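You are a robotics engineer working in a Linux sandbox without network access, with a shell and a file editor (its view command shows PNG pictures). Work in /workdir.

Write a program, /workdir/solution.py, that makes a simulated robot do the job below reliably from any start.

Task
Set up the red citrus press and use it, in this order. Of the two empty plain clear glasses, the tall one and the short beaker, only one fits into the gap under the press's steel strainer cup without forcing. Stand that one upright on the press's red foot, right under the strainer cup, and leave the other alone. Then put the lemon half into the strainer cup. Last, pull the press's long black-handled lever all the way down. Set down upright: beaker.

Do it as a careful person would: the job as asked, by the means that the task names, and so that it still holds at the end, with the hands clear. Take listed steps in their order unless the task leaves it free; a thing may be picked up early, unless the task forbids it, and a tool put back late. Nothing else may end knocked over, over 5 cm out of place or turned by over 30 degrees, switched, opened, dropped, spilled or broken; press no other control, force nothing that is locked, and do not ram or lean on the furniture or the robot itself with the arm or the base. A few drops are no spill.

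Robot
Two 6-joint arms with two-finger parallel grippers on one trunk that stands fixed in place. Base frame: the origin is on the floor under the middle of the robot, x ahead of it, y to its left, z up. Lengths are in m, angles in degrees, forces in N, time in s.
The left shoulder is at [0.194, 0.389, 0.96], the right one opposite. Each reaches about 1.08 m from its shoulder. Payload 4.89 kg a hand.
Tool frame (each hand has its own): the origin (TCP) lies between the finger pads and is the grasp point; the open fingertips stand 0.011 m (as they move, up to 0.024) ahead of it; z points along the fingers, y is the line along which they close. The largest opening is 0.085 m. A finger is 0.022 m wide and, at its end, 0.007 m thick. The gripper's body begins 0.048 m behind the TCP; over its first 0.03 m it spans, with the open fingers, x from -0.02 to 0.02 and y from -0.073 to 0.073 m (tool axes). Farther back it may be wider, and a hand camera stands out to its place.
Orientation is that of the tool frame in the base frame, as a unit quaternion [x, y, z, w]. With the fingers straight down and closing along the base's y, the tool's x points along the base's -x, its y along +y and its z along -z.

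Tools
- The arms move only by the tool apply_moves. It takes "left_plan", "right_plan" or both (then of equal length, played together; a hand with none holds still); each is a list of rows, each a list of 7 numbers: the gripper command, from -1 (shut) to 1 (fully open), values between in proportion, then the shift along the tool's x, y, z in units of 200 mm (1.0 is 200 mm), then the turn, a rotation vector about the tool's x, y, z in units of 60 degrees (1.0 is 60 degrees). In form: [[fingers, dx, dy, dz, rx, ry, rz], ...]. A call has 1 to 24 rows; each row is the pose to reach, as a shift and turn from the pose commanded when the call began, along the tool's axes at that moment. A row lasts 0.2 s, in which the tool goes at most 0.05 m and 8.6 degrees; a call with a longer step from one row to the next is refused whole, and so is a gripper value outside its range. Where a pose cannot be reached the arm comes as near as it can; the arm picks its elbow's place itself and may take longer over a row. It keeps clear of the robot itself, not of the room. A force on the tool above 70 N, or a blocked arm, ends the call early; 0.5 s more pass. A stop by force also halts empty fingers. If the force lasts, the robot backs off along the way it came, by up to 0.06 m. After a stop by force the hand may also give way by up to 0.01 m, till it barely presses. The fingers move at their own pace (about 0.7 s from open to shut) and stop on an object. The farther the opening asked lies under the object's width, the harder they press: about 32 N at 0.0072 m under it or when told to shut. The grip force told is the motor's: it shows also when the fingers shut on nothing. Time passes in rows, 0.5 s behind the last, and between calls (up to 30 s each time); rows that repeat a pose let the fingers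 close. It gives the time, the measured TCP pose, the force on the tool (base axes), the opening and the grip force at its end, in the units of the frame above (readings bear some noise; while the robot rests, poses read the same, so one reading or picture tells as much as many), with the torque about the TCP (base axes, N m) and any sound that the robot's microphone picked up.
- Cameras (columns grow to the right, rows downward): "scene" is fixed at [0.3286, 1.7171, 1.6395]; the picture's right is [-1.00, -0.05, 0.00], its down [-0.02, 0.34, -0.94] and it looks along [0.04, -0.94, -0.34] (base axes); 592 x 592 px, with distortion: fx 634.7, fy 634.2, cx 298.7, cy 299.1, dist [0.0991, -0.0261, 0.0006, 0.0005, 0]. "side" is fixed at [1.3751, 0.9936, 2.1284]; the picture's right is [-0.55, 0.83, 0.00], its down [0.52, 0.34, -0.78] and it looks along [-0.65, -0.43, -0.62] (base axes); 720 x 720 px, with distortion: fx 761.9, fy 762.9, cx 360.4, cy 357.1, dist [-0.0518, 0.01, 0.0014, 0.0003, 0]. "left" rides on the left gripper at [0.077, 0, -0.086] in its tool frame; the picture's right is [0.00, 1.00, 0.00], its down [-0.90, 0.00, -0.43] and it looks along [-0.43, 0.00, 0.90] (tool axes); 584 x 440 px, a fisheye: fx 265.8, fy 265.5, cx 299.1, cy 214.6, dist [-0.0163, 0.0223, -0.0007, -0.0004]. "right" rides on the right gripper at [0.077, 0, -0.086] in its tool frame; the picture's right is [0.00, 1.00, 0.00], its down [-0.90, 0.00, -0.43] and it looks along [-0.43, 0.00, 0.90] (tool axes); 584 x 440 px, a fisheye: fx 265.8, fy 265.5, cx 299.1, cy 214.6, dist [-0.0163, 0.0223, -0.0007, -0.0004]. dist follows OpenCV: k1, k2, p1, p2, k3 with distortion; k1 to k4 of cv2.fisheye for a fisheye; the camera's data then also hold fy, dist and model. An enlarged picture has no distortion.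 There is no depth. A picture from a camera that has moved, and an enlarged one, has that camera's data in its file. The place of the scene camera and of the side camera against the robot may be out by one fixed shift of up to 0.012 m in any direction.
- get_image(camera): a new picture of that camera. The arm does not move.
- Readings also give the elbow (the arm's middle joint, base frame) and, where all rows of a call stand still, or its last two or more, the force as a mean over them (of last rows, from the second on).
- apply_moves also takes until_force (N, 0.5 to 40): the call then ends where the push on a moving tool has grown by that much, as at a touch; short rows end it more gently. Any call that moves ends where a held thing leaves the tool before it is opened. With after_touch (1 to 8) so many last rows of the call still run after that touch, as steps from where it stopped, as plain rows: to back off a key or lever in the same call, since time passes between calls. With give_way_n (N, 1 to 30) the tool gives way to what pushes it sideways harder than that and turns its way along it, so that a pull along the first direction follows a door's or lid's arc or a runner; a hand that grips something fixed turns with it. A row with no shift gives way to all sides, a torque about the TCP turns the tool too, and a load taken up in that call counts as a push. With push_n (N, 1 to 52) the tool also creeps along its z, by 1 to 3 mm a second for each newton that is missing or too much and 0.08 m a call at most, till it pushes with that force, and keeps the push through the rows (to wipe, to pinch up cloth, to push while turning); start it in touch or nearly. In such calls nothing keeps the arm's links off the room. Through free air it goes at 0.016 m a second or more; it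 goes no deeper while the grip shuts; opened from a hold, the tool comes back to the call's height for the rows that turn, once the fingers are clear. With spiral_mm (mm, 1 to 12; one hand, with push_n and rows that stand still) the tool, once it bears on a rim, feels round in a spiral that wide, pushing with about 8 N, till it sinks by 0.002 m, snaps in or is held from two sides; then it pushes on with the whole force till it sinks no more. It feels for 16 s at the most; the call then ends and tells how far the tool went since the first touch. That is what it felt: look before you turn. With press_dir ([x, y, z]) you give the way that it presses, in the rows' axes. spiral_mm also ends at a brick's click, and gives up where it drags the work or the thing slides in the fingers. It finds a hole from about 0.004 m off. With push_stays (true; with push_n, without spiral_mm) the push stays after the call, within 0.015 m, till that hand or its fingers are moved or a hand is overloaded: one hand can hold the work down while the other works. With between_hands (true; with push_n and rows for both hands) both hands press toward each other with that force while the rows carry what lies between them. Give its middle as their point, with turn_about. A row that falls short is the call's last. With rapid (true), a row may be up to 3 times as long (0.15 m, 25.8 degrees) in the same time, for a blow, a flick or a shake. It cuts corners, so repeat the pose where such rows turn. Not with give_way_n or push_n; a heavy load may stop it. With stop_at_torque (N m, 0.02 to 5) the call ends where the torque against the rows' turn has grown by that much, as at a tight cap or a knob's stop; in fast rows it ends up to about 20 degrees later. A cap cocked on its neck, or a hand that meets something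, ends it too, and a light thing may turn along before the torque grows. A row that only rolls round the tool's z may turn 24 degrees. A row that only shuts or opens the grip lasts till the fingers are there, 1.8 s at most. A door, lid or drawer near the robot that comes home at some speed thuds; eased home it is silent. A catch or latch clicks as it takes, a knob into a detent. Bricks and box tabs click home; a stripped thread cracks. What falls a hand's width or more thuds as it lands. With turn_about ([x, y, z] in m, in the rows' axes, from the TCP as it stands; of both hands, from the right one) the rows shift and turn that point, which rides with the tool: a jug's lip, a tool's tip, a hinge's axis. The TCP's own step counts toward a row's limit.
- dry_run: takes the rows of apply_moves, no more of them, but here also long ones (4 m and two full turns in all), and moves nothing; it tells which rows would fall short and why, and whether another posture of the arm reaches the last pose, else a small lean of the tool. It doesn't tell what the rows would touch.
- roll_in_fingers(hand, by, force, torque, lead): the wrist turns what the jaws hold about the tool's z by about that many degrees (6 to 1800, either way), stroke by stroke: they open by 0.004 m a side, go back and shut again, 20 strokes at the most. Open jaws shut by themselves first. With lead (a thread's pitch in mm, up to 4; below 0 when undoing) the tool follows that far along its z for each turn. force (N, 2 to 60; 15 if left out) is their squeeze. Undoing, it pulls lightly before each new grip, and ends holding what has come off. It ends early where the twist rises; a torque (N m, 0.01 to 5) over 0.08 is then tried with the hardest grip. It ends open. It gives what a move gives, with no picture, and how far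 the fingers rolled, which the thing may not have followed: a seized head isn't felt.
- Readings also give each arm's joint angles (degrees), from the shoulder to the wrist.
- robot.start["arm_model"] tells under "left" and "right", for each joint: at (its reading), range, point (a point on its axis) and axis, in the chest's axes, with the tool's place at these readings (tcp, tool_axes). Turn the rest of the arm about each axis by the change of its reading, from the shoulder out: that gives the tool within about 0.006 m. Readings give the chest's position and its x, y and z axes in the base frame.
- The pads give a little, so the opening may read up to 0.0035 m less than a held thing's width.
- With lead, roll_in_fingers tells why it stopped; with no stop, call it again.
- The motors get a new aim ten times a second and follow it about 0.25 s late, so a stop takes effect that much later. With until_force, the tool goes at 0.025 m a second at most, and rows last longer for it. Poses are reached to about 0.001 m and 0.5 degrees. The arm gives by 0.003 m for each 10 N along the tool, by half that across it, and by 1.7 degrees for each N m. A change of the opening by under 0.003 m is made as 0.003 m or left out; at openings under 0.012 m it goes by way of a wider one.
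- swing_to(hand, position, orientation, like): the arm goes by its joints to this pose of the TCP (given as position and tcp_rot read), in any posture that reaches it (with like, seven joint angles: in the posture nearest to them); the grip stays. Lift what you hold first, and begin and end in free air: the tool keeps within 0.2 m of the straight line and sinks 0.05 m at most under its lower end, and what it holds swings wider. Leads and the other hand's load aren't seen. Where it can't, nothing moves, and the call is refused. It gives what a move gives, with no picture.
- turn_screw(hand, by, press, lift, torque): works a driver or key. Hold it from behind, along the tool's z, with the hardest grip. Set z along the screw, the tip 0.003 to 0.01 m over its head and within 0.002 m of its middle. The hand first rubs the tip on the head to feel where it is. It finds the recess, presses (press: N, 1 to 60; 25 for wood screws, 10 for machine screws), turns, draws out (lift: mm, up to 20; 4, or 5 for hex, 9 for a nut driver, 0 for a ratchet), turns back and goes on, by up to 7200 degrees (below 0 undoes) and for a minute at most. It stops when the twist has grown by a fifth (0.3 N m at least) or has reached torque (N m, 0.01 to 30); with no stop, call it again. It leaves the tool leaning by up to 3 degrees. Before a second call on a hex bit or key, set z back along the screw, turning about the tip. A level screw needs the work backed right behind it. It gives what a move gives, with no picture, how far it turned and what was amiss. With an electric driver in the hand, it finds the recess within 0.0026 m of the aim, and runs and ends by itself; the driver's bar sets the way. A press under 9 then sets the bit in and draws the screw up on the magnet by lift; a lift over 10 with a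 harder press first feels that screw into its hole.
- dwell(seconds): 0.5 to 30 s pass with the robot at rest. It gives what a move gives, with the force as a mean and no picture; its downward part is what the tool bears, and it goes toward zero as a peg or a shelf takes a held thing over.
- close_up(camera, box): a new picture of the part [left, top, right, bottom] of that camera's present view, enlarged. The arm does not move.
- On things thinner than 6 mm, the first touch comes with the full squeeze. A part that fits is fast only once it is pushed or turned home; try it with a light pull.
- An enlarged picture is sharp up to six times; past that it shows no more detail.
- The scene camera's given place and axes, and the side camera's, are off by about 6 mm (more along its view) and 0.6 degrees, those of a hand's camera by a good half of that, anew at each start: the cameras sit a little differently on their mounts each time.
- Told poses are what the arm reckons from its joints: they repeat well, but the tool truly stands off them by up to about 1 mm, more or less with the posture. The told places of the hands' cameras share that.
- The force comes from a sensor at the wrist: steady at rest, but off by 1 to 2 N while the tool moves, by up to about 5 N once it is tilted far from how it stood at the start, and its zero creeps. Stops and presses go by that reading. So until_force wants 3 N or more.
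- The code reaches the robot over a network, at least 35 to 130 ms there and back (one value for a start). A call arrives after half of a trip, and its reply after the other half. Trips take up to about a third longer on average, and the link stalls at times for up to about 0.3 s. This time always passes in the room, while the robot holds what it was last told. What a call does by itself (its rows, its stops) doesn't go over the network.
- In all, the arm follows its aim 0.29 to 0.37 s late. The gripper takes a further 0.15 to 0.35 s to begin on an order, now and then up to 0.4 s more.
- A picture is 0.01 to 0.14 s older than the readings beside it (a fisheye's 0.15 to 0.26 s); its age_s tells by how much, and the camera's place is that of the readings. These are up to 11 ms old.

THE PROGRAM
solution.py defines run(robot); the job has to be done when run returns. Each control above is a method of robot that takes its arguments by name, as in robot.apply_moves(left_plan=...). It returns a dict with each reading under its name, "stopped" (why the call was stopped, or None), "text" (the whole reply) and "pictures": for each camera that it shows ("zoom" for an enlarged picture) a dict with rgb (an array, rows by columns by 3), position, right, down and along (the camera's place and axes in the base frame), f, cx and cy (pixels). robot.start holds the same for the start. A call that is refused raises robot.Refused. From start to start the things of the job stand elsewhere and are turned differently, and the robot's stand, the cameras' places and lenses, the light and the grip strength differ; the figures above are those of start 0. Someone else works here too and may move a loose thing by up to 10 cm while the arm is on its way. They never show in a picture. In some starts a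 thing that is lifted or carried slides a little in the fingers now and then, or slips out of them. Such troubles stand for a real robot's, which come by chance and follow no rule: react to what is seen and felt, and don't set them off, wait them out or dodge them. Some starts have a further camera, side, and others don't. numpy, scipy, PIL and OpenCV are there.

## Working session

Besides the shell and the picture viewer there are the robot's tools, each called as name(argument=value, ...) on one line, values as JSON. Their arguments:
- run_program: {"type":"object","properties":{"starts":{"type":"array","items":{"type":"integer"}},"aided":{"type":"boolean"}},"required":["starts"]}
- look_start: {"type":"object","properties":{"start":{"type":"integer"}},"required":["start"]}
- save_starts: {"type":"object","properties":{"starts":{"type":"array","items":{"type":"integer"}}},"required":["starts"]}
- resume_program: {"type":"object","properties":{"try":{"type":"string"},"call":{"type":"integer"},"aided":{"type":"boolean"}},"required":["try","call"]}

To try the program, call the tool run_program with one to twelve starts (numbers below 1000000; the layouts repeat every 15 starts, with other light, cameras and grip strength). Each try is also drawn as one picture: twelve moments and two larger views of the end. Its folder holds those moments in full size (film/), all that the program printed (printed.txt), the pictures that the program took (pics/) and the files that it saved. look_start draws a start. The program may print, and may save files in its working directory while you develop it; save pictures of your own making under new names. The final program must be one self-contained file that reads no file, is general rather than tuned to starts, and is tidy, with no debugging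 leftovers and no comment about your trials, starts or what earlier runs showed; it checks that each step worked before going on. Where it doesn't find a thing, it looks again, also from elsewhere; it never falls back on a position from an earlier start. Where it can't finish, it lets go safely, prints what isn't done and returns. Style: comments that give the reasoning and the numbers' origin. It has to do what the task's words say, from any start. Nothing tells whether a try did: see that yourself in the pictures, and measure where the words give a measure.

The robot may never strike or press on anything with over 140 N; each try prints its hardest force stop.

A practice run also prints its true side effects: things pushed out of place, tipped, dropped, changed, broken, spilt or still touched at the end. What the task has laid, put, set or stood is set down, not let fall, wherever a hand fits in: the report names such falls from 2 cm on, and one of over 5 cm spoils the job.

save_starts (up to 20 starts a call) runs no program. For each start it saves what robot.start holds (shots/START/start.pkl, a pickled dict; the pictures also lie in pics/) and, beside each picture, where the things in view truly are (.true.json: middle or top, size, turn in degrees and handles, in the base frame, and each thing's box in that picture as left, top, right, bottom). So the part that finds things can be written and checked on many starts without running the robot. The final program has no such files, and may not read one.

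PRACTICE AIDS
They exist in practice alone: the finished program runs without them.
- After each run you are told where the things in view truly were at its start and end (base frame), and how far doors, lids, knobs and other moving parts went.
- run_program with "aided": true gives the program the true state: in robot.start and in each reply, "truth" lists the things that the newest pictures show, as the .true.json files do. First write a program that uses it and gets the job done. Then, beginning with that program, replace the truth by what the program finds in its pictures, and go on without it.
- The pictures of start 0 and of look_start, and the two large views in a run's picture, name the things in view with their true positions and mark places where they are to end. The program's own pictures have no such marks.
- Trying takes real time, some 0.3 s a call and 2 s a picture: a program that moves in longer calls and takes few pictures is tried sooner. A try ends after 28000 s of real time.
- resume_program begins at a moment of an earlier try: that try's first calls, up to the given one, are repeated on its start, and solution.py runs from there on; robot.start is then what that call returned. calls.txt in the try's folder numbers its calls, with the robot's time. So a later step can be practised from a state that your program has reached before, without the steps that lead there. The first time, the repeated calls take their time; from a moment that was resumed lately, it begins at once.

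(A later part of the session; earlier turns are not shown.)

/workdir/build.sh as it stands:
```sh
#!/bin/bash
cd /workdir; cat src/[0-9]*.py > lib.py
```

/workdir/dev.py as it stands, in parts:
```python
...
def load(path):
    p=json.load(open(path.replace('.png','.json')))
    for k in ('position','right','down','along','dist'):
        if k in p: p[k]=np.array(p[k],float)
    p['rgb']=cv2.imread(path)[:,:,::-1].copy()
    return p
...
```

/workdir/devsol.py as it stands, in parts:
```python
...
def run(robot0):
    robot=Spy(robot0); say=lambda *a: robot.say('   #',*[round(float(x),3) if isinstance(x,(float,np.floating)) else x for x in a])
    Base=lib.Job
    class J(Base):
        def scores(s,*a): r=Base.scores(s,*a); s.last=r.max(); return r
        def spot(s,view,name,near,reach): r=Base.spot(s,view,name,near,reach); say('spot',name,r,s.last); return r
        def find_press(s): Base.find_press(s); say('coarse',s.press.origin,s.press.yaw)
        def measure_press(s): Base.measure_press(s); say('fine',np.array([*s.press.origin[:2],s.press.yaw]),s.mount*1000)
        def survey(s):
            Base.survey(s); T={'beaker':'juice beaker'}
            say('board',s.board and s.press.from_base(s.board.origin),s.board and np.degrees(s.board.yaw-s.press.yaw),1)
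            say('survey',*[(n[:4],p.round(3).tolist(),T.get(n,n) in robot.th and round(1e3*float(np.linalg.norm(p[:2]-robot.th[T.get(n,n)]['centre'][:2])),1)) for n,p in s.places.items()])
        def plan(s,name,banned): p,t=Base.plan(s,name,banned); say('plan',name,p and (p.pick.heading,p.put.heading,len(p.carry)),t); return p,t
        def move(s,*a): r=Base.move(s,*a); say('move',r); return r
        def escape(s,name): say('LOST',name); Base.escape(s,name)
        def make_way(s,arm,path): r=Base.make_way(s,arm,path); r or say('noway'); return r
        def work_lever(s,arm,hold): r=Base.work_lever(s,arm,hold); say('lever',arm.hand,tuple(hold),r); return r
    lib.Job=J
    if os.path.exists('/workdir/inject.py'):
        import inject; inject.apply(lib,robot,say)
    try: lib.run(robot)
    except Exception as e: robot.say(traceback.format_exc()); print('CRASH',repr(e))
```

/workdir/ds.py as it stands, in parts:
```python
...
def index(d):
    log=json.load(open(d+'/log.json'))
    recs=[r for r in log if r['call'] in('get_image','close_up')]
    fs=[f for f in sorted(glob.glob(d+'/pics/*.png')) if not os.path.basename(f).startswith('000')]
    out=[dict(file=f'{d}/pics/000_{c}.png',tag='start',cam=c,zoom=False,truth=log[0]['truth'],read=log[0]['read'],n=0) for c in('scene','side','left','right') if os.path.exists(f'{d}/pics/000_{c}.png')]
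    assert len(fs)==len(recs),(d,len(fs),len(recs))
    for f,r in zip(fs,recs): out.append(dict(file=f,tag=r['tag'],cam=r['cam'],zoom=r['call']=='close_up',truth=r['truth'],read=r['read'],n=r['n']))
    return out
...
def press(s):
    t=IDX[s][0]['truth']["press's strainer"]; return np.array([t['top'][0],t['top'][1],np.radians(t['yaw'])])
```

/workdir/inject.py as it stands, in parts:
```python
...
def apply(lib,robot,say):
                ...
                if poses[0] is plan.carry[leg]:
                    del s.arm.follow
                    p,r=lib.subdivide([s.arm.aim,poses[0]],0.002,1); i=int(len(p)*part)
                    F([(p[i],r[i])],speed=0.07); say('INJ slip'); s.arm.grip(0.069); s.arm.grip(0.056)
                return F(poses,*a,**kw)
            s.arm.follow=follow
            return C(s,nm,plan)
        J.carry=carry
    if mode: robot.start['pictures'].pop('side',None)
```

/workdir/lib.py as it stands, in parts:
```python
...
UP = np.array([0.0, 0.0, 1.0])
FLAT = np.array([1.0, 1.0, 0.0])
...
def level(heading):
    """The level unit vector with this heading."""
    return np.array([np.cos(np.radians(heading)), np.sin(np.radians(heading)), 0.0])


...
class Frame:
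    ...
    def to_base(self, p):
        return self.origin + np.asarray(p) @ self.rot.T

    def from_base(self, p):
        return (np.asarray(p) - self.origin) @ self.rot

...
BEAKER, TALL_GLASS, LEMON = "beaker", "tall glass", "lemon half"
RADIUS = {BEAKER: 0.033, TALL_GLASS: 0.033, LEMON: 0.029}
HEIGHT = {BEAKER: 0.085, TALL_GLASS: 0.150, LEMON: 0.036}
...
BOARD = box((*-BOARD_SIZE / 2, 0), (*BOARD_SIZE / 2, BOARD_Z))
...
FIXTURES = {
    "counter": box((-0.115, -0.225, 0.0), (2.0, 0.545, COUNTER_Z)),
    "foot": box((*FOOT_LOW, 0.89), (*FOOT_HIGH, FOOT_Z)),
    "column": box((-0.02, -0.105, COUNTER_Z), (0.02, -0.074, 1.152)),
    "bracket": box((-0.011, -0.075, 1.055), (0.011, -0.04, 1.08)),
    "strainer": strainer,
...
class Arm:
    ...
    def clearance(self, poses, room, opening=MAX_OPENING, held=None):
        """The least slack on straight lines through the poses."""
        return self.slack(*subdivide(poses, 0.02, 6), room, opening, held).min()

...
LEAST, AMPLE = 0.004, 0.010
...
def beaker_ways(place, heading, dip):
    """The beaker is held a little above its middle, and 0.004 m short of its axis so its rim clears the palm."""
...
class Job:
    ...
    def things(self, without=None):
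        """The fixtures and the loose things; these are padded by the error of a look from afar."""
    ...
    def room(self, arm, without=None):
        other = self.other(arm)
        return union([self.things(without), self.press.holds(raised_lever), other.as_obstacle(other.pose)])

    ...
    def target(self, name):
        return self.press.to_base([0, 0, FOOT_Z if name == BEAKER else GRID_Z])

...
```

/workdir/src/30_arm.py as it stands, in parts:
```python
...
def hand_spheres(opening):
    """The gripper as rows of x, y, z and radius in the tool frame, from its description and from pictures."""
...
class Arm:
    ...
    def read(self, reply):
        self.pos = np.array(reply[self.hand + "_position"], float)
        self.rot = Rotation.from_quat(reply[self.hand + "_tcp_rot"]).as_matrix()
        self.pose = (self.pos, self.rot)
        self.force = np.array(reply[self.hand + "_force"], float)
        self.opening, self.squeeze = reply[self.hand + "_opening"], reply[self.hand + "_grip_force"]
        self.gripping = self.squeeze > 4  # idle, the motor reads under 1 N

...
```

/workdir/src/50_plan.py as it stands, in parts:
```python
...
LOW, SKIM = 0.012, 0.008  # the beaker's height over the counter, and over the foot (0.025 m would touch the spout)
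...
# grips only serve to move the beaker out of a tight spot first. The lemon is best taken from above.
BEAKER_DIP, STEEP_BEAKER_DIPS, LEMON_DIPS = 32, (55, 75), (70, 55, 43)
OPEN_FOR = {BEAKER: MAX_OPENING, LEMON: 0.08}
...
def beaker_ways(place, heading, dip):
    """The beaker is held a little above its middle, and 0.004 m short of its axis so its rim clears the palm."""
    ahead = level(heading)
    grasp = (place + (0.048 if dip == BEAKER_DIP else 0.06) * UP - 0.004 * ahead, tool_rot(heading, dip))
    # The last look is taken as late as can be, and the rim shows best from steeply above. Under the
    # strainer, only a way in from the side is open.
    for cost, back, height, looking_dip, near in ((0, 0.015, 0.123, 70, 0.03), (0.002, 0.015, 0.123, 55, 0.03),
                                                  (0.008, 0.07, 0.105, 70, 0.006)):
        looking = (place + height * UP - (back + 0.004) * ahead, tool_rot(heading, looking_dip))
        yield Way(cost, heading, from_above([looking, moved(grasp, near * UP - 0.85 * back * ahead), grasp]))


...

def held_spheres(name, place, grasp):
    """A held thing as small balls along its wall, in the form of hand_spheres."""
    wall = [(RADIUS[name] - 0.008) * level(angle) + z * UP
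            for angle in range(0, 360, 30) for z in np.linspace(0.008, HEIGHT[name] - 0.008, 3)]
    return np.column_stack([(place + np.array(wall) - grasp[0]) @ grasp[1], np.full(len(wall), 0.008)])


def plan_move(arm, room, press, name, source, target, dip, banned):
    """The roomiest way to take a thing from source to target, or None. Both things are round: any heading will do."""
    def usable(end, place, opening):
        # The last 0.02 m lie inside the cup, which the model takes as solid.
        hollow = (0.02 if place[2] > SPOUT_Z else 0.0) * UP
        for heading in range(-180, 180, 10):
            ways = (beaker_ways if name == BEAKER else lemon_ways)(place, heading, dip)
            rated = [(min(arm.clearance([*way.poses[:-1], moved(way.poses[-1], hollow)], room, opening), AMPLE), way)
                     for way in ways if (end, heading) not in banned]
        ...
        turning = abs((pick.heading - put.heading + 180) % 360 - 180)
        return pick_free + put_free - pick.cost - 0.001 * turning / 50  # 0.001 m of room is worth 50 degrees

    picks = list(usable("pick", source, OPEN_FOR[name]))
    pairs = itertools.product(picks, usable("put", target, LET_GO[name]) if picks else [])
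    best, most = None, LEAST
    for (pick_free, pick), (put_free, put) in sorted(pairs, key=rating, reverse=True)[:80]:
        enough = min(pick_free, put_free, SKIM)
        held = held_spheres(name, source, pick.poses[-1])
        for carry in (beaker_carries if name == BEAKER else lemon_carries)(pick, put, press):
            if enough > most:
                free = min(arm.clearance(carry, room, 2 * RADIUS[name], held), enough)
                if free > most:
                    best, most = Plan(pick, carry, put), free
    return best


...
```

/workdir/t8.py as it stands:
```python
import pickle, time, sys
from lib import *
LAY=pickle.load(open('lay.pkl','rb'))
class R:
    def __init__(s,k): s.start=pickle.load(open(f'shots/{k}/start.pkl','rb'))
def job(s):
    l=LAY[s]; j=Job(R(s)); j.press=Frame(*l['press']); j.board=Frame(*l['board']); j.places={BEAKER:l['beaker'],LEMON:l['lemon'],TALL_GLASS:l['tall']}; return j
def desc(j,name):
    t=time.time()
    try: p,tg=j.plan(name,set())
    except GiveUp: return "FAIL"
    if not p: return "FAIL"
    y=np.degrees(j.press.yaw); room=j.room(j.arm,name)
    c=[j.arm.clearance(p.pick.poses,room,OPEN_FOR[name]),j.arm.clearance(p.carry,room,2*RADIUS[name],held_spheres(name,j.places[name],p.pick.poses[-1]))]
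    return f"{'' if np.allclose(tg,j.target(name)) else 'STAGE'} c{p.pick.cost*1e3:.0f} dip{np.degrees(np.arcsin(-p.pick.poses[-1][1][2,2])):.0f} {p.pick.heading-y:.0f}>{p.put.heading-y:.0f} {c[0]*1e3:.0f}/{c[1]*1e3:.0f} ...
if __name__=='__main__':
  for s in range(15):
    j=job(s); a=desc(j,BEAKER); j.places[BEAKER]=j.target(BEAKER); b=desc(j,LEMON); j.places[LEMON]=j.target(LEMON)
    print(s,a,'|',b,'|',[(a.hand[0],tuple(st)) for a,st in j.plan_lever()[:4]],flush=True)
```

run_program(starts=[16503,18005,19511,21012], aided=true)

```text
start 16503: the program ran to its end; ended at 217 s after 145 calls; force stops 0; side effects: none; picture: runs/033_start16503/film.png
truly, at the start (base frame, m): juice beaker middle [0.748, 0.181, 0.943], turned -13.0 degrees; foot of the press top [0.65, 0.01, 0.912], turned 0.0 degrees; lemon half middle [0.88, 0.448, 0.94], turned 108.0 degrees; press's strainer top [0.65, 0.01, 1.075], turned 0.0 degrees; press lever middle [0.65, -0.101, 1.298], turned to 100.0 degrees (shut 100.0, open 0.0); syrup pump middle [0.815, -0.001, 1.094], slid to -0.0 (shut 0.0, open 0.013)
truly, at the end (base frame, m): juice beaker middle [0.65, 0.011, 0.955], turned -27.0 degrees; foot of the press top [0.65, 0.01, 0.912], turned 0.0 degrees; lemon half middle [0.65, 0.012, 1.092], turned 109.0 degrees; press's strainer top [0.65, 0.01, 1.075], turned 0.0 degrees; press lever middle [0.65, -0.101, 1.298], turned to 100.0 degrees (shut 100.0, open 0.0); syrup pump middle [0.815, -0.001, 1.094], slid to -0.0 (shut 0.0, open 0.013)
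truly, parts that move: press lever turns from 100 (shut) to 0 (open) degrees: 100 at the start, -0 to 100 on the way, 100 at the end; syrup pump slides from 0 (shut) to 13 (open) mm: -0 at the start, -0 to -0 on the way, -0 at the end; second bar drawer unit drawer slides from 0 (shut) to 475 (open) mm: 0 at the start, 0 to 0 on the way, 0 at the end
The beaker met something on its way.
Done: the beaker and the lemon half are in place, and the lever went all the way down.

start 18005: the program ran to its end; ended at 235 s after 152 calls; force stops 0; side effects: none; picture: runs/033_start18005/film.png
truly, at the start (base frame, m): juice beaker middle [0.852, 0.072, 0.943], turned 65.0 degrees; foot of the press top [0.7, -0.04, 0.912], turned 0.0 degrees; lemon half middle [0.786, 0.334, 0.94], turned -60.0 degrees; press's strainer top [0.7, -0.04, 1.075], turned 0.0 degrees; press lever middle [0.7, -0.151, 1.298], turned to 100.0 degrees (shut 100.0, open 0.0); syrup pump middle [0.865, -0.051, 1.094], slid to -0.0 (shut 0.0, open 0.013)
truly, at the end (base frame, m): juice beaker middle [0.7, -0.04, 0.955], turned 42.0 degrees; foot of the press top [0.7, -0.04, 0.912], turned 0.0 degrees; lemon half middle [0.701, -0.037, 1.093], turned -60.0 degrees; press's strainer top [0.7, -0.04, 1.075], turned 0.0 degrees; press lever middle [0.7, -0.151, 1.298], turned to 100.0 degrees (shut 100.0, open 0.0); syrup pump middle [0.865, -0.051, 1.094], slid to -0.0 (shut 0.0, open 0.013)
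truly, parts that move: press lever turns from 100 (shut) to 0 (open) degrees: 100 at the start, -0 to 100 on the way, 100 at the end; syrup pump slides from 0 (shut) to 13 (open) mm: -0 at the start, -0 to -0 on the way, -0 at the end
The beaker met something on its way.
The beaker is not where it was seen.
Done: the beaker and the lemon half are in place, and the lever went all the way down.

start 19511: the program ran to its end; ended at 280 s after 195 calls; force stops 0; side effects: none; picture: runs/033_start19511/film.png
truly, at the start (base frame, m): juice beaker middle [0.866, 0.16, 0.943], turned -160.0 degrees; foot of the press top [0.65, -0.04, 0.912], turned 0.0 degrees; lemon half middle [0.835, 0.367, 0.94], turned 166.0 degrees; press's strainer top [0.65, -0.04, 1.075], turned 0.0 degrees; press lever middle [0.65, -0.151, 1.298], turned to 100.0 degrees (shut 100.0, open 0.0); wooden board middle [0.75, 0.343, 0.911], turned 3.0 degrees; syrup pump middle [0.815, -0.051, 1.094], slid to -0.0 (shut 0.0, open 0.013)
truly, at the end (base frame, m): juice beaker middle [0.65, -0.04, 0.955], turned -164.0 degrees; foot of the press top [0.65, -0.04, 0.912], turned 0.0 degrees; lemon half middle [0.65, -0.039, 1.092], turned 169.0 degrees; press's strainer top [0.65, -0.04, 1.075], turned 0.0 degrees; press lever middle [0.65, -0.151, 1.298], turned to 100.0 degrees (shut 100.0, open 0.0); syrup pump middle [0.815, -0.051, 1.094], slid to -0.0 (shut 0.0, open 0.013)
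truly, parts that move: press lever turns from 100 (shut) to 0 (open) degrees: 100 at the start, -0 to 100 on the way, 100 at the end; syrup pump slides from 0 (shut) to 13 (open) mm: -0 at the start, -0 to -0 on the way, -0 at the end
The beaker met something on its way.
The lemon half is not where it was seen.
Done: the beaker and the lemon half are in place, and the lever went all the way down.

start 21012: the program ran to its end; ended at 233 s after 174 calls; force stops 0; side effects: none; picture: runs/033_start21012/film.png
truly, at the start (base frame, m): juice beaker middle [0.699, 0.211, 0.943], turned 93.0 degrees; foot of the press top [0.7, -0.04, 0.912], turned 0.0 degrees; lemon half middle [0.752, 0.332, 0.94], turned 164.0 degrees; press's strainer top [0.7, -0.04, 1.075], turned 0.0 degrees; press lever middle [0.7, -0.151, 1.298], turned to 100.0 degrees (shut 100.0, open 0.0); wooden board middle [0.688, 0.385, 0.911], turned 3.0 degrees; syrup pump middle [0.865, -0.051, 1.094], slid to -0.0 (shut 0.0, open 0.013)
truly, at the end (base frame, m): juice beaker middle [0.7, -0.042, 0.955], turned 95.0 degrees; foot of the press top [0.7, -0.04, 0.912], turned 0.0 degrees; lemon half middle [0.702, -0.04, 1.092], turned 164.0 degrees; press's strainer top [0.7, -0.04, 1.075], turned 0.0 degrees; press lever middle [0.7, -0.151, 1.298], turned to 100.0 degrees (shut 100.0, open 0.0); syrup pump middle [0.865, -0.051, 1.094], slid to -0.0 (shut 0.0, open 0.013)
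truly, parts that move: press lever turns from 100 (shut) to 0 (open) degrees: 100 at the start, -0 to 100 on the way, 100 at the end; syrup pump slides from 0 (shut) to 13 (open) mm: -0 at the start, -0 to -0 on the way, -0 at the end
The beaker is not where it was seen.
The beaker slid by 0.020 m in the fingers.
Done: the beaker and the lemon half are in place, and the lever went all the way down.
```

```bash
cd /workdir && for d in runs/033_*; do echo $d; grep -A8 "INJ slip" $d/log.txt | grep -v "#" | tail -n +2 | sed -E "s/\('lemon.*//; s/[a-z_\/]*\/([a-z_]+)\/follow l/\1/; s/stopped in row ([0-9]+)[^(]*\([^(]*/STOP\1 /; s/'juice', //" | cut -c1-150; done
```

```text
runs/033_start16503
50 56.6 grip [0.6847, 0.1236, 0.98] F [0.0, -1.5, 2.1] o 0.0665 25.4   (0.68, 0.118, 0.943, 0) 
51 58.0 follow [0.6849, 0.1146, 0.9808] F [-0.3, -2.8, 3.3] o 0.0665 25.8 STOP2 (0.681, 0.11, 0.943, 2) 
53 61.1 carry [0.6852, 0.1242, 0.9802] F [0.7, -2.7, 4.8] o 0.0661 25.5   (0.68, 0.119, 0.943, 0) 
54 62.3 touch_down [0.6851, 0.1247, 0.9801] F [0.2, -1.9, 2.8] o 0.0661 25.4 STOP3 (0.68, 0.119, 0.943, 0) 
55 63.9 grip [0.6852, 0.1246, 0.9801] F [-0.3, -1.8, 1.7] o 0.0851 0.1   (0.68, 0.119, 0.943, 0) 
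56 67.3 escape [0.6954, 0.1343, 1.1093] F [-0.3, -2.1, 1.5] o 0.0851 0.1   (0.68, 0.119, 0.943, 0) 
runs/033_start18005
50 58.5 grip [0.6901, 0.053, 0.9803] F [0.4, -0.2, -0.1] o 0.0659 28.4   (0.688, 0.059, 0.948, 15) 
51 59.8 follow [0.6905, 0.0512, 0.9807] F [0.2, -1.6, -0.6] o 0.0659 29.7 STOP1 (0.688, 0.057, 0.949, 15) 
53 62.7 carry [0.6902, 0.0728, 0.9802] F [0.8, -3.3, 3.4] o 0.0659 29.0   (0.688, 0.078, 0.948, 15) 
54 63.9 touch_down [0.6901, 0.073, 0.9802] F [1.0, -2.5, 1.3] o 0.0659 28.8 STOP3 (0.688, 0.079, 0.948, 15) 
55 65.3 grip [0.6901, 0.073, 0.9801] F [0.5, -2.1, -0.7] o 0.0851 0.1   (0.69, 0.063, 0.943, 0) 
56 68.8 escape [0.6865, 0.0882, 1.1096] F [0.7, -1.0, -1.4] o 0.0851 0.0   (0.69, 0.063, 0.943, 0) 
runs/033_start19511
57 63.3 grip [0.7281, 0.1163, 0.9599] F [0.3, -1.8, -3.3] o 0.0648 40.4   (0.735, 0.116, 0.943, 0) 
58 66.2 follow [0.5957, 0.0733, 0.9599] F [1.2, -1.4, -3.5] o 0.0648 40.3   (0.602, 0.072, 0.943, 0) 
59 67.4 carry [0.5961, 0.0735, 0.98] F [0.5, -1.0, -4.7] o 0.0656 40.8   (0.597, 0.073, 0.953, 10) 
60 69.0 carry [0.5959, 0.0613, 0.9801] F [0.3, 0.2, -3.1] o 0.066 40.5 STOP2 (0.599, 0.06, 0.945, 6) 
62 71.6 carry [0.595, 0.0731, 0.9801] F [1.2, -2.1, -3.7] o 0.066 40.9   (0.598, 0.072, 0.945, 6) 
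63 72.8 touch_down [0.5949, 0.0732, 0.9801] F [0.8, -2.0, -2.5] o 0.066 40.5 STOP3 (0.598, 0.072, 0.945, 6) 
runs/033_start21012
78 77.8 grip [0.7111, 0.0309, 0.9804] F [3.1, 1.6, 1.8] o 0.0667 34.2   (0.71, 0.025, 0.955, 0) 
79 79.3 follow [0.7105, 0.0125, 0.9804] F [1.6, 1.2, 1.1] o 0.0667 34.7   (0.709, 0.006, 0.955, 0) 
80 80.4 touch_down [0.7105, 0.0125, 0.9804] F [1.9, 1.1, 1.8] o 0.0667 34.6 STOP3 (0.709, 0.006, 0.955, 0) 
81 81.7 grip [0.7105, 0.0124, 0.9804] F [1.7, 1.0, 1.2] o 0.0853 0.0   (0.709, 0.006, 0.955, 0) 
82 85.1 escape [0.7137, 0.0276, 1.1101] F [1.8, 0.4, 1.6] o 0.0853 0.0   (0.709, 0.006, 0.955, 0) 
```

```bash
cd /workdir; cat > t22.py <<'E'
import sys
sys.path.insert(0,sys.argv[1])
import lib
sys.path.insert(0,'/workdir')
from t8 import *
from collections import Counter
from multiprocessing import Pool
np.set_printoptions(precision=3,suppress=True)
def f(it):
    rng=np.random.default_rng(it); s=it%15; j=job(s); name=BEAKER
    while True:
        p=j.places[name]+rng.uniform(.04,.1)*level(rng.uniform(0,360)); u=j.press.from_base(p)
        if j.things(name)(p*[1,1,0]+.945*UP)>.034 and BOARD(j.board.from_base(p*[1,1,0]+.91*UP))>.036 and FIXTURES['foot'](u+.005*UP)>.036 and u[0]>-.08 and FIXTURES['mat'](u+.005*UP)>.036: break
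    j.places[name]=p; d=desc(j,name); w=d.split(' ')
    return 'FAIL' if d=='FAIL' else ' '.join(w[:3]+w[5:6]),s,u
if __name__=='__main__':
    with Pool(2) as p: R=p.map(f,range(int(sys.argv[2])),4)
    print(lib.__file__,sorted(Counter(r[0] for r in R).items()))
    print([(s,np.round(1e3*u[:2]).astype(int).tolist()) for k,s,u in R if k=='FAIL'])
E
mkdir -p old/l6 && cp old/solution_ok_13of13.py old/l6/lib.py; time python3 t22.py /workdir 150
```

```text
/workdir/lib.py [(' c0 dip32 n2', 24), (' c0 dip32 n4', 107), (' c2 dip32 n2', 1), (' c2 dip32 n4', 5), (' c8 dip32 n2', 1), (' c8 dip32 n4', 2), ('FAIL', 6), ('STAGE c0 dip55 n2', 2), ('STAGE c8 dip55 n2', 1), ('STAGE c8 dip55 n4', 1)]
[(14, [278, 102]), (0, [169, 51]), (12, [34, 304]), (14, [261, 98]), (0, [145, 48]), (0, [199, 43])]
real	1m56.488s
user	3m48.712s
sys	0m1.088s
```

```bash
cd /workdir && cat > t23.py <<'E'
import sys
sys.path.insert(0,sys.argv[1])
import lib
sys.path.insert(0,'/workdir')
from t8 import *
for s,u in [(14, [278, 102]), (0, [169, 51]), (12, [34, 304]), (14, [261, 98]), (0, [145, 48]), (0, [199, 43]),(14,[293,193])]:
    j=job(s); p=j.places[BEAKER]=j.press.to_base([u[0]/1e3,u[1]/1e3,.9]); room=j.room(j.arm,BEAKER); out=[]
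    if sys.argv[2:]:
      for dip in(32,55,75):
        c=[(j.arm.clearance(w.poses,room),h) for h in range(-180,180,10) for w in beaker_ways(p,h,dip)]
        out.append((dip,round(1e3*max(c)[0]),max(c)[1]-round(np.degrees(j.press.yaw)),sum(a>=LEAST for a,b in c)))
    print(s,u,desc(j,BEAKER),out,'gap',round(1e3*float(min(j.things(BEAKER)(p+z*UP) for z in(.045,.08))-.033)) if sys.argv[2:] else '')
E
python3 t23.py /workdir/old/l6 > v/o.txt & python3 t23.py /workdir 1; wait; cat v/o.txt
```

```text
14 [278, 102] FAIL [(32, -22, -40, np.int64(0)), (55, 2, -30, np.int64(0)), (75, -1000, 170, np.int64(0))] gap 12
0 [169, 51] FAIL [(32, 15, -65, np.int64(12)), (55, 4, -115, np.int64(0)), (75, -17, -145, np.int64(0))] gap 2
12 [34, 304] FAIL [(32, 13, 40, np.int64(8)), (55, 35, 80, np.int64(44)), (75, 34, 80, np.int64(45))] gap 2
14 [261, 98] FAIL [(32, -18, 0, np.int64(0)), (55, -1, -40, np.int64(0)), (75, -1000, 170, np.int64(0))] gap 12
0 [145, 48] FAIL [(32, 15, -55, np.int64(14)), (55, 13, -45, np.int64(6)), (75, -12, -45, np.int64(0))] gap 2
0 [199, 43] FAIL [(32, 7, -75, np.int64(1)), (55, 0, -85, np.int64(0)), (75, -11, -95, np.int64(0))] gap 2
14 [293, 193] FAIL [(32, -25, -20, np.int64(0)), (55, 1, 0, np.int64(0)), (75, -1000, 170, np.int64(0))] gap 12
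14 [278, 102] FAIL [] gap 
0 [169, 51] FAIL [] gap 
12 [34, 304] FAIL [] gap 
14 [261, 98] FAIL [] gap 
0 [145, 48] FAIL [] gap 
0 [199, 43] FAIL [] gap 
14 [293, 193] FAIL [] gap 
```

```bash
cd /workdir && cat > t24.py <<'E'
from t8 import *
import lib
for s,u in [(14, [278, 102]), (14, [261, 98]),(14,[293,193]),(14,[320,165]),(14,[305,115])]:
    j=job(s); p=j.places[BEAKER]=j.press.to_base([u[0]/1e3,u[1]/1e3,.9]); room=j.room(j.arm,BEAKER); out=[]
    for dip in(38,43,48,55,60):
        c=[(j.arm.clearance(w.poses,room),h,w.cost) for h in range(-90,60,10) for w in beaker_ways(p,h,dip)]
        far=[(j.arm.clearance(w.poses,lambda p:1+0*p[...,0]),h,w.cost) for h in [max(c)[1]] for w in beaker_ways(p,h,dip) if w.cost==max(c)[2]]
        out.append(f'{dip}: {1e3*max(c)[0]:.0f} h{max(c)[1]} c{1e3*max(c)[2]:.0f} lim{1e3*far[0][0]:.0f}')
    print(s,u,*out,sep=' | ')
E
python3 t24.py
```

```text
14 | [278, 102] | 38: 2 h-30 c2 lim2 | 43: 2 h-30 c2 lim2 | 48: 2 h-30 c2 lim2 | 55: 2 h-30 c2 lim2 | 60: 2 h-30 c2 lim2
14 | [261, 98] | 38: -1 h-40 c2 lim23 | 43: -1 h-40 c2 lim23 | 48: -1 h-40 c2 lim23 | 55: -1 h-40 c2 lim23 | 60: -1 h-40 c2 lim23
14 | [293, 193] | 38: 7 h0 c2 lim26 | 43: 5 h0 c2 lim26 | 48: 3 h0 c2 lim26 | 55: 1 h0 c2 lim26 | 60: -1 h0 c8 lim-1
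14 | [320, 165] | 38: -1000 h50 c8 lim-1000 | 43: -1000 h50 c8 lim-1000 | 48: -1000 h50 c8 lim-1000 | 55: -1000 h50 c8 lim-1000 | 60: -1000 h50 c8 lim-1000
14 | [305, 115] | 38: -1000 h50 c8 lim-1000 | 43: -1000 h50 c8 lim-1000 | 48: -1000 h50 c8 lim-1000 | 55: -1000 h50 c8 lim-1000 | 60: -1000 h50 c8 lim-1000
```

```bash
cd /workdir && cat > t25.py <<'E'
from t8 import *
import glob,json
for d in sorted(glob.glob('runs/0*_start*')):
    try: J=json.load(open(d+'/log.json')); s=int(d.split('start')[-1])%15
    except Exception: continue
    j=job(s); n='juice beaker'; p0=j.places[BEAKER]; last=None
    for r in J:
        if max(r['read'].get(h+'_grip_force',0) for h in('left','right'))>4: break
        if n in r['truth']: last=np.array(r['truth'][n]['centre'])
    if last is not None and np.linalg.norm((last-p0)[:2])>.02:
        p=last*FLAT+.9*UP; u=j.press.from_base(p)
        g=[min(j.things(BEAKER)(p+z*UP) for z in(.06,.08)),BOARD(j.board.from_base(p+.01*UP)),FIXTURES['foot'](u+.005*UP),FIXTURES['mat'](u+.005*UP)]
        print(d[5:],s,np.round(1e3*u[:2]),round(1e3*np.linalg.norm((last-p0)[:2])),np.round(1e3*(np.array(g)-.033)))
E
python3 t25.py
```

```text
008_start4 4 [124. 120.] 88 [ 27. 174.  41. 193.]
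008_start8 8 [139. 208.] 79 [ 27. 145. 121. 178.]
015_start2 2 [222. 157.] 51 [ 27. 108. 142.  95.]
015_start9 9 [ 80. 248.] 60 [ 27.  40. 145. 237.]
021_start9 9 [154. 223.] 53 [ 27.  69. 142. 163.]
026_start7503 3 [130.  81.] 96 [ 27. 223.  28. 187.]
028_start1501 1 [ 25. 240.] 96 [ 27.  44. 137. 292.]
031_start201 6 [162. 198.] 93 [ 14.   0. 125. 155.]
031_start204 9 [ 78. 272.] 83 [ 24.  16. 169. 241.]
031_start205 10 [ 57. 175.] 99 [ 27. 118.  72. 260.]
031_start206 11 [123. 214.] 94 [ 27.  50. 120. 194.]
032_start12003 3 [ 50. 204.] 58 [ 27.  96. 101. 267.]
033_start21012 12 [ 42. 165.] 96 [ 27. 145.  62. 275.]
```

```bash
cd /workdir && python3 - <<'E'
p='src/50_plan.py'; s=open(p).read()
old=s[s.index("def held_spheres"):s.index("def plan_move")]
new='''def held_spheres(name, place, grasp, room):
    """A held thing as small balls along its wall, in the form of hand_spheres.

    On a side where it stands close by something they shrink, just so far that it may move away from there.
    """
    wall = place + np.array([(RADIUS[name] - 0.008) * level(angle) + z * UP
                             for angle in range(0, 360, 30) for z in np.linspace(0.008, HEIGHT[name] - 0.008, 3)])
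    return np.column_stack([(wall - grasp[0]) @ grasp[1], np.minimum(room(wall + LOW * UP) - 1.25 * LEAST, 0.008)])


'''
s=s.replace(old,new).replace("held_spheres(name, source, pick.poses[-1])","held_spheres(name, source, pick.poses[-1], room)")
old=s[s.index("    # The last look is taken"):s.index("        looking = (place + height")]
new='''    # The last look is taken as late as can be, and the rim shows best from steeply above. A flatter hand
    # reaches further; under the strainer, only a way in from the side is open.
    for cost, back, height, looking_dip, near in ((0, 0.015, 0.123, 70, 0.03), (0.002, 0.015, 0.123, 55, 0.03),
                                                  (0.005, 0.015, 0.15, 40, 0.03), (0.004, 0.07, 0.105, 70, 0.006)):
'''
s=s.replace(old,new).replace("32, (55, 75), (70, 55, 43)","32, (55, 43, 75), (70, 55, 43)")
open(p,'w').write(s)
E
./build.sh; sed -i 's/held_spheres(name,j.places\[name\],p.pick.poses\[-1\])/held_spheres(name,j.places[name],p.pick.poses[-1],room)/' t8.py; python3 t23.py /workdir | cut -c1-100
cat > t22.py <<'E'
from t8 import *
from collections import Counter
from multiprocessing import Pool
def f(it):
    rng=np.random.default_rng(it); s=it%15; j=job(s); name={'b':BEAKER,'l':LEMON}[sys.argv[1]]; p0=p=j.places[name]; d=level(rng.uniform(0,360))
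    if name==LEMON: j.places[BEAKER]=j.target(BEAKER)
    for r in np.arange(0,rng.uniform(.05,.1),.002):
        q=p0+r*d; u=j.press.from_base(q); T=j.things(name)
        if name==BEAKER and not(T(q+.06*UP)>.029 and BOARD(j.board.from_base(q+.01*UP))>.033 and FIXTURES['foot'](u+.005*UP)>.033 and u[0]>-.09 and FIXTURES['mat'](u+.005*UP)>.033): break
        if name==LEMON and not(BOARD(j.board.from_base(q-.011*UP))<-.005 and T(q+.04*UP)>.023): break
        p=q
    j.places[name]=p; d=desc(j,name); w=d.split(' ')
    return 'FAIL' if d=='FAIL' else ' '.join(w[:3]),s,j.press.from_base(p)
if __name__=='__main__':
    with Pool(2) as p: R=p.map(f,range(int(sys.argv[2])),4)
    print(sorted(Counter(r[0] for r in R).items()))
    print([(s,np.round(1e3*u[:2]).astype(int).tolist()) for k,s,u in R if k=='FAIL'])
E
time python3 t22.py b 225
```

```text
14 [278, 102] STAGE c5 dip55 -50>-50 21/12 n2 3.2s [] gap 
0 [169, 51]  c2 dip32 -105>-105 11/5 n4 2.0s [] gap 
12 [34, 304]  c0 dip32 40>-10 13/5 n2 2.1s [] gap 
14 [261, 98] STAGE c5 dip55 -60>-60 18/12 n2 3.0s [] gap 
0 [145, 48]  c4 dip32 -95>-95 12/5 n2 2.1s [] gap 
0 [199, 43] STAGE c4 dip43 -75>-75 7/4 n2 5.2s [] gap 
14 [293, 193] STAGE c5 dip55 10>10 11/12 n2 3.1s [] gap 
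[(' c0 dip32', 185), (' c2 dip32', 6), (' c4 dip32', 13), (' c5 dip32', 1), ('STAGE c0 dip55', 7), ('STAGE c2 dip55', 4), ('STAGE c4 dip43', 1), ('STAGE c4 dip55', 1), ('STAGE c5 dip55', 7)]
[]
real	2m33.907s
user	5m1.770s
sys	0m0.723s
```

```bash
cd /workdir && time python3 t22.py l 225
```

```text
[(' c0 dip43', 1), (' c0 dip55', 8), (' c0 dip70', 216)]
[]
real	0m46.327s
user	1m28.112s
sys	0m1.941s
```

```bash
cd /workdir && python3 - <<'E'
s=open('inject.py').read()
s=s.replace("    if mode: robot","""    if mode in(15,16):   # only one way in for picks off the foot
        W=lib.beaker_ways
        lib.beaker_ways=lambda place,*a:[w for w in W(place,*a) if place[2]>.905 or w.cost=={15:.005,16:.004}[mode]]
    if mode==17: lib.STEEP_BEAKER_DIPS=(43,)
    if mode: robot""")
open('inject.py','w').write(s)
E
```

```text
(no output)
```

run_program(starts=[22514,22508,24002,25507], aided=true)

```text
start 22514: the program ran to its end; ended at 251 s after 185 calls; force stops 0; side effects: none; picture: runs/034_start22514/film.png
truly, at the start (base frame, m): juice beaker middle [0.926, 0.075, 0.943], turned 139.0 degrees; foot of the press top [0.7, -0.09, 0.912], turned 0.0 degrees; lemon half middle [0.784, 0.232, 0.94], turned -53.0 degrees; press's strainer top [0.7, -0.09, 1.075], turned 0.0 degrees; press lever middle [0.7, -0.201, 1.298], turned to 100.0 degrees (shut 100.0, open 0.0); syrup pump middle [0.865, -0.101, 1.094], slid to -0.0 (shut 0.0, open 0.013); wooden board middle [0.8, 0.249, 0.911], turned 3.0 degrees
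truly, at the end (base frame, m): juice beaker middle [0.698, -0.09, 0.955], turned 127.0 degrees; foot of the press top [0.7, -0.09, 0.912], turned 0.0 degrees; lemon half middle [0.7, -0.093, 1.092], turned -51.0 degrees; press's strainer top [0.7, -0.09, 1.075], turned 0.0 degrees; press lever middle [0.7, -0.201, 1.298], turned to 100.0 degrees (shut 100.0, open 0.0); syrup pump middle [0.865, -0.101, 1.094], slid to -0.0 (shut 0.0, open 0.013)
truly, parts that move: press lever turns from 100 (shut) to 0 (open) degrees: 100 at the start, -0 to 100 on the way, 100 at the end; syrup pump slides from 0 (shut) to 13 (open) mm: -0 at the start, -0 to -0 on the way, -0 at the end
The fingers missed the beaker.
Done: the beaker and the lemon half are in place, and the lever went all the way down.

start 22508: the program ran to its end; ended at 201 s after 146 calls; force stops 0; side effects: none; picture: runs/034_start22508/film.png
truly, at the start (base frame, m): juice beaker middle [0.777, 0.04, 0.943], turned 10.0 degrees; foot of the press top [0.65, -0.09, 0.912], turned 0.0 degrees; lemon half middle [0.82, 0.355, 0.94], turned 73.0 degrees; press's strainer top [0.65, -0.09, 1.075], turned 0.0 degrees; press lever middle [0.65, -0.201, 1.298], turned to 100.0 degrees (shut 100.0, open 0.0); syrup pump middle [0.815, -0.101, 1.094], slid to -0.0 (shut 0.0, open 0.013); wooden board middle [0.75, 0.389, 0.911], turned 3.0 degrees; sugar syrup bottle middle [0.815, -0.12, 0.981], turned 180.0 degrees
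truly, at the end (base frame, m): juice beaker middle [0.65, -0.09, 0.955], turned 10.0 degrees; foot of the press top [0.65, -0.09, 0.912], turned 0.0 degrees; lemon half middle [0.651, -0.088, 1.092], turned 72.0 degrees; press's strainer top [0.65, -0.09, 1.075], turned 0.0 degrees; press lever middle [0.65, -0.201, 1.298], turned to 100.0 degrees (shut 100.0, open 0.0); syrup pump middle [0.815, -0.101, 1.094], slid to -0.0 (shut 0.0, open 0.013)
truly, parts that move: press lever turns from 100 (shut) to 0 (open) degrees: 100 at the start, -0 to 100 on the way, 100 at the end; syrup pump slides from 0 (shut) to 13 (open) mm: -0 at the start, -0 to -0 on the way, -0 at the end; top bar drawer unit drawer slides from 0 (shut) to 475 (open) mm: 0 at the start, 0 to 0 on the way, 0 at the end; second bar drawer unit drawer slides from 0 (shut) to 475 (open) mm: 0 at the start, 0 to 0 on the way, 0 at the end
Done: the beaker and the lemon half are in place, and the lever went all the way down.

start 24002: the program ran to its end; ended at 210 s after 141 calls; force stops 0; side effects: none; picture: runs/034_start24002/film.png
truly, at the start (base frame, m): juice beaker middle [0.829, 0.139, 0.943], turned 98.0 degrees; foot of the press top [0.65, 0.01, 0.912], turned 0.0 degrees; lemon half middle [0.75, 0.398, 0.94], turned -31.0 degrees; press's strainer top [0.65, 0.01, 1.075], turned 0.0 degrees; press lever middle [0.65, -0.101, 1.298], turned to 100.0 degrees (shut 100.0, open 0.0); wooden board middle [0.75, 0.398, 0.911], turned 3.0 degrees; syrup pump middle [0.815, -0.001, 1.094], slid to -0.0 (shut 0.0, open 0.013)
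truly, at the end (base frame, m): juice beaker middle [0.651, 0.009, 0.955], turned 100.0 degrees; foot of the press top [0.65, 0.01, 0.912], turned 0.0 degrees; lemon half middle [0.651, 0.01, 1.092], turned -31.0 degrees; press's strainer top [0.65, 0.01, 1.075], turned 0.0 degrees; press lever middle [0.65, -0.101, 1.298], turned to 100.0 degrees (shut 100.0, open 0.0); syrup pump middle [0.815, -0.001, 1.094], slid to -0.0 (shut 0.0, open 0.013)
truly, parts that move: press lever turns from 100 (shut) to 0 (open) degrees: 100 at the start, -0 to 100 on the way, 100 at the end; syrup pump slides from 0 (shut) to 13 (open) mm: -0 at the start, -0 to -0 on the way, -0 at the end
The beaker slid by 0.012 m in the fingers.
Done: the beaker and the lemon half are in place, and the lever went all the way down.

start 25507: the program ran to its end; ended at 229 s after 164 calls; force stops 0; side effects: none; picture: runs/034_start25507/film.png
truly, at the start (base frame, m): juice beaker middle [0.363, 0.561, 0.943], turned 179.0 degrees; foot of the press top [0.523, 0.396, 0.912], turned 45.0 degrees; lemon half middle [0.286, 0.803, 0.94], turned 57.0 degrees; press's strainer top [0.523, 0.396, 1.075], turned 45.0 degrees; press lever middle [0.601, 0.318, 1.298], turned to 100.0 degrees (shut 100.0, open 0.0)
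truly, at the end (base frame, m): juice beaker middle [0.523, 0.394, 0.955], turned -171.0 degrees; foot of the press top [0.523, 0.396, 0.912], turned 45.0 degrees; lemon half middle [0.523, 0.397, 1.093], turned 56.0 degrees; press's strainer top [0.523, 0.396, 1.075], turned 45.0 degrees; press lever middle [0.601, 0.318, 1.298], turned to 100.0 degrees (shut 100.0, open 0.0); syrup pump middle [0.648, 0.505, 1.094], slid to -0.0 (shut 0.0, open 0.013)
truly, parts that move: press lever turns from 100 (shut) to 0 (open) degrees: 100 at the start, -0 to 100 on the way, 100 at the end; syrup pump slides from 0 (shut) to 13 (open) mm: -0 at the start, -0 to -0 on the way, -0 at the end; top bar drawer unit drawer slides from 0 (shut) to 475 (open) mm: 0 at the start, 0 to 0 on the way, 0 at the end; second bar drawer unit drawer slides from 0 (shut) to 475 (open) mm: 0 at the start, 0 to 0 on the way, 0 at the end
Done: the beaker and the lemon half are in place, and the lever went all the way down.
```

```bash
cd /workdir && python3 rep.py 034 | cut -c1-260; for d in runs/034_*; do grep -h -E "take/" $d/log.txt | grep -v "o 0.05" | sed -E "s/\('lemon.*//; s/.*follow l//; s/F \[[^]]*\]//"; done
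```

```text
22508(8) l.98 S[l1.4,b2.5,t3.2] b.59 b.62 | l.98 S[b1.8,l1.1,t3.2] l.97 l.95 | b.63 right(0,-20,1)True off 0/2 S30 F43 min-0.0
22514(14) l.98 S[l3.3,b3.2,t2.4] b.70 BAN l.97 S[l3.4,b2.6,t4.1] b.63 b.54 | l.95 S[b1.2,l2.9,t5.3] l.81 l.55 | b.54 right(0,0,1)True off 2/3 S29 F42 min-0.0
24002(2) l.98 S[l2.6,b1.3,tFalse] b.68 LOST BEAKER | b.68 b.65 | l.98 S[b0.7,l2.7,t3.5] l.98 l.91 | b.68 left(-15,0,1)True off 1/1 S42 F42 min-0.0
25507(7) l.99 S[l2.7,b3.0,t6.1] b.77 | l.98 S[l2.9,b1.4,t4.1] b.75 b.65 | l.98 S[b1.7,l2.7,t4.1] l.94 l.75 | b.67 right(0,0,1)True off 2/1 S29 F34 min-0.0
 [0.7779, 0.0439, 0.948]  o 0.0648 29.6   ('juice', 0.776, 0.04, 0.943, 0) 
 [0.8851, 0.1085, 0.947]  o 0.0648 28.5   ('juice', 0.887, 0.109, 0.943, 0) 
 [0.8239, 0.1421, 0.9482]  o 0.0636 41.0   ('juice', 0.829, 0.139, 0.943, 0) 
 [0.6027, 0.0398, 0.9604]  o 0.0644 41.6   ('juice', 0.607, 0.036, 0.955, 0) 
 [0.3648, 0.5639, 0.9599]  o 0.0653 23.7   ('juice', 0.364, 0.561, 0.943, 0) 
 [0.4322, 0.5221, 0.9485]  o 0.0649 23.0   ('juice', 0.432, 0.519, 0.943, 0) 
```

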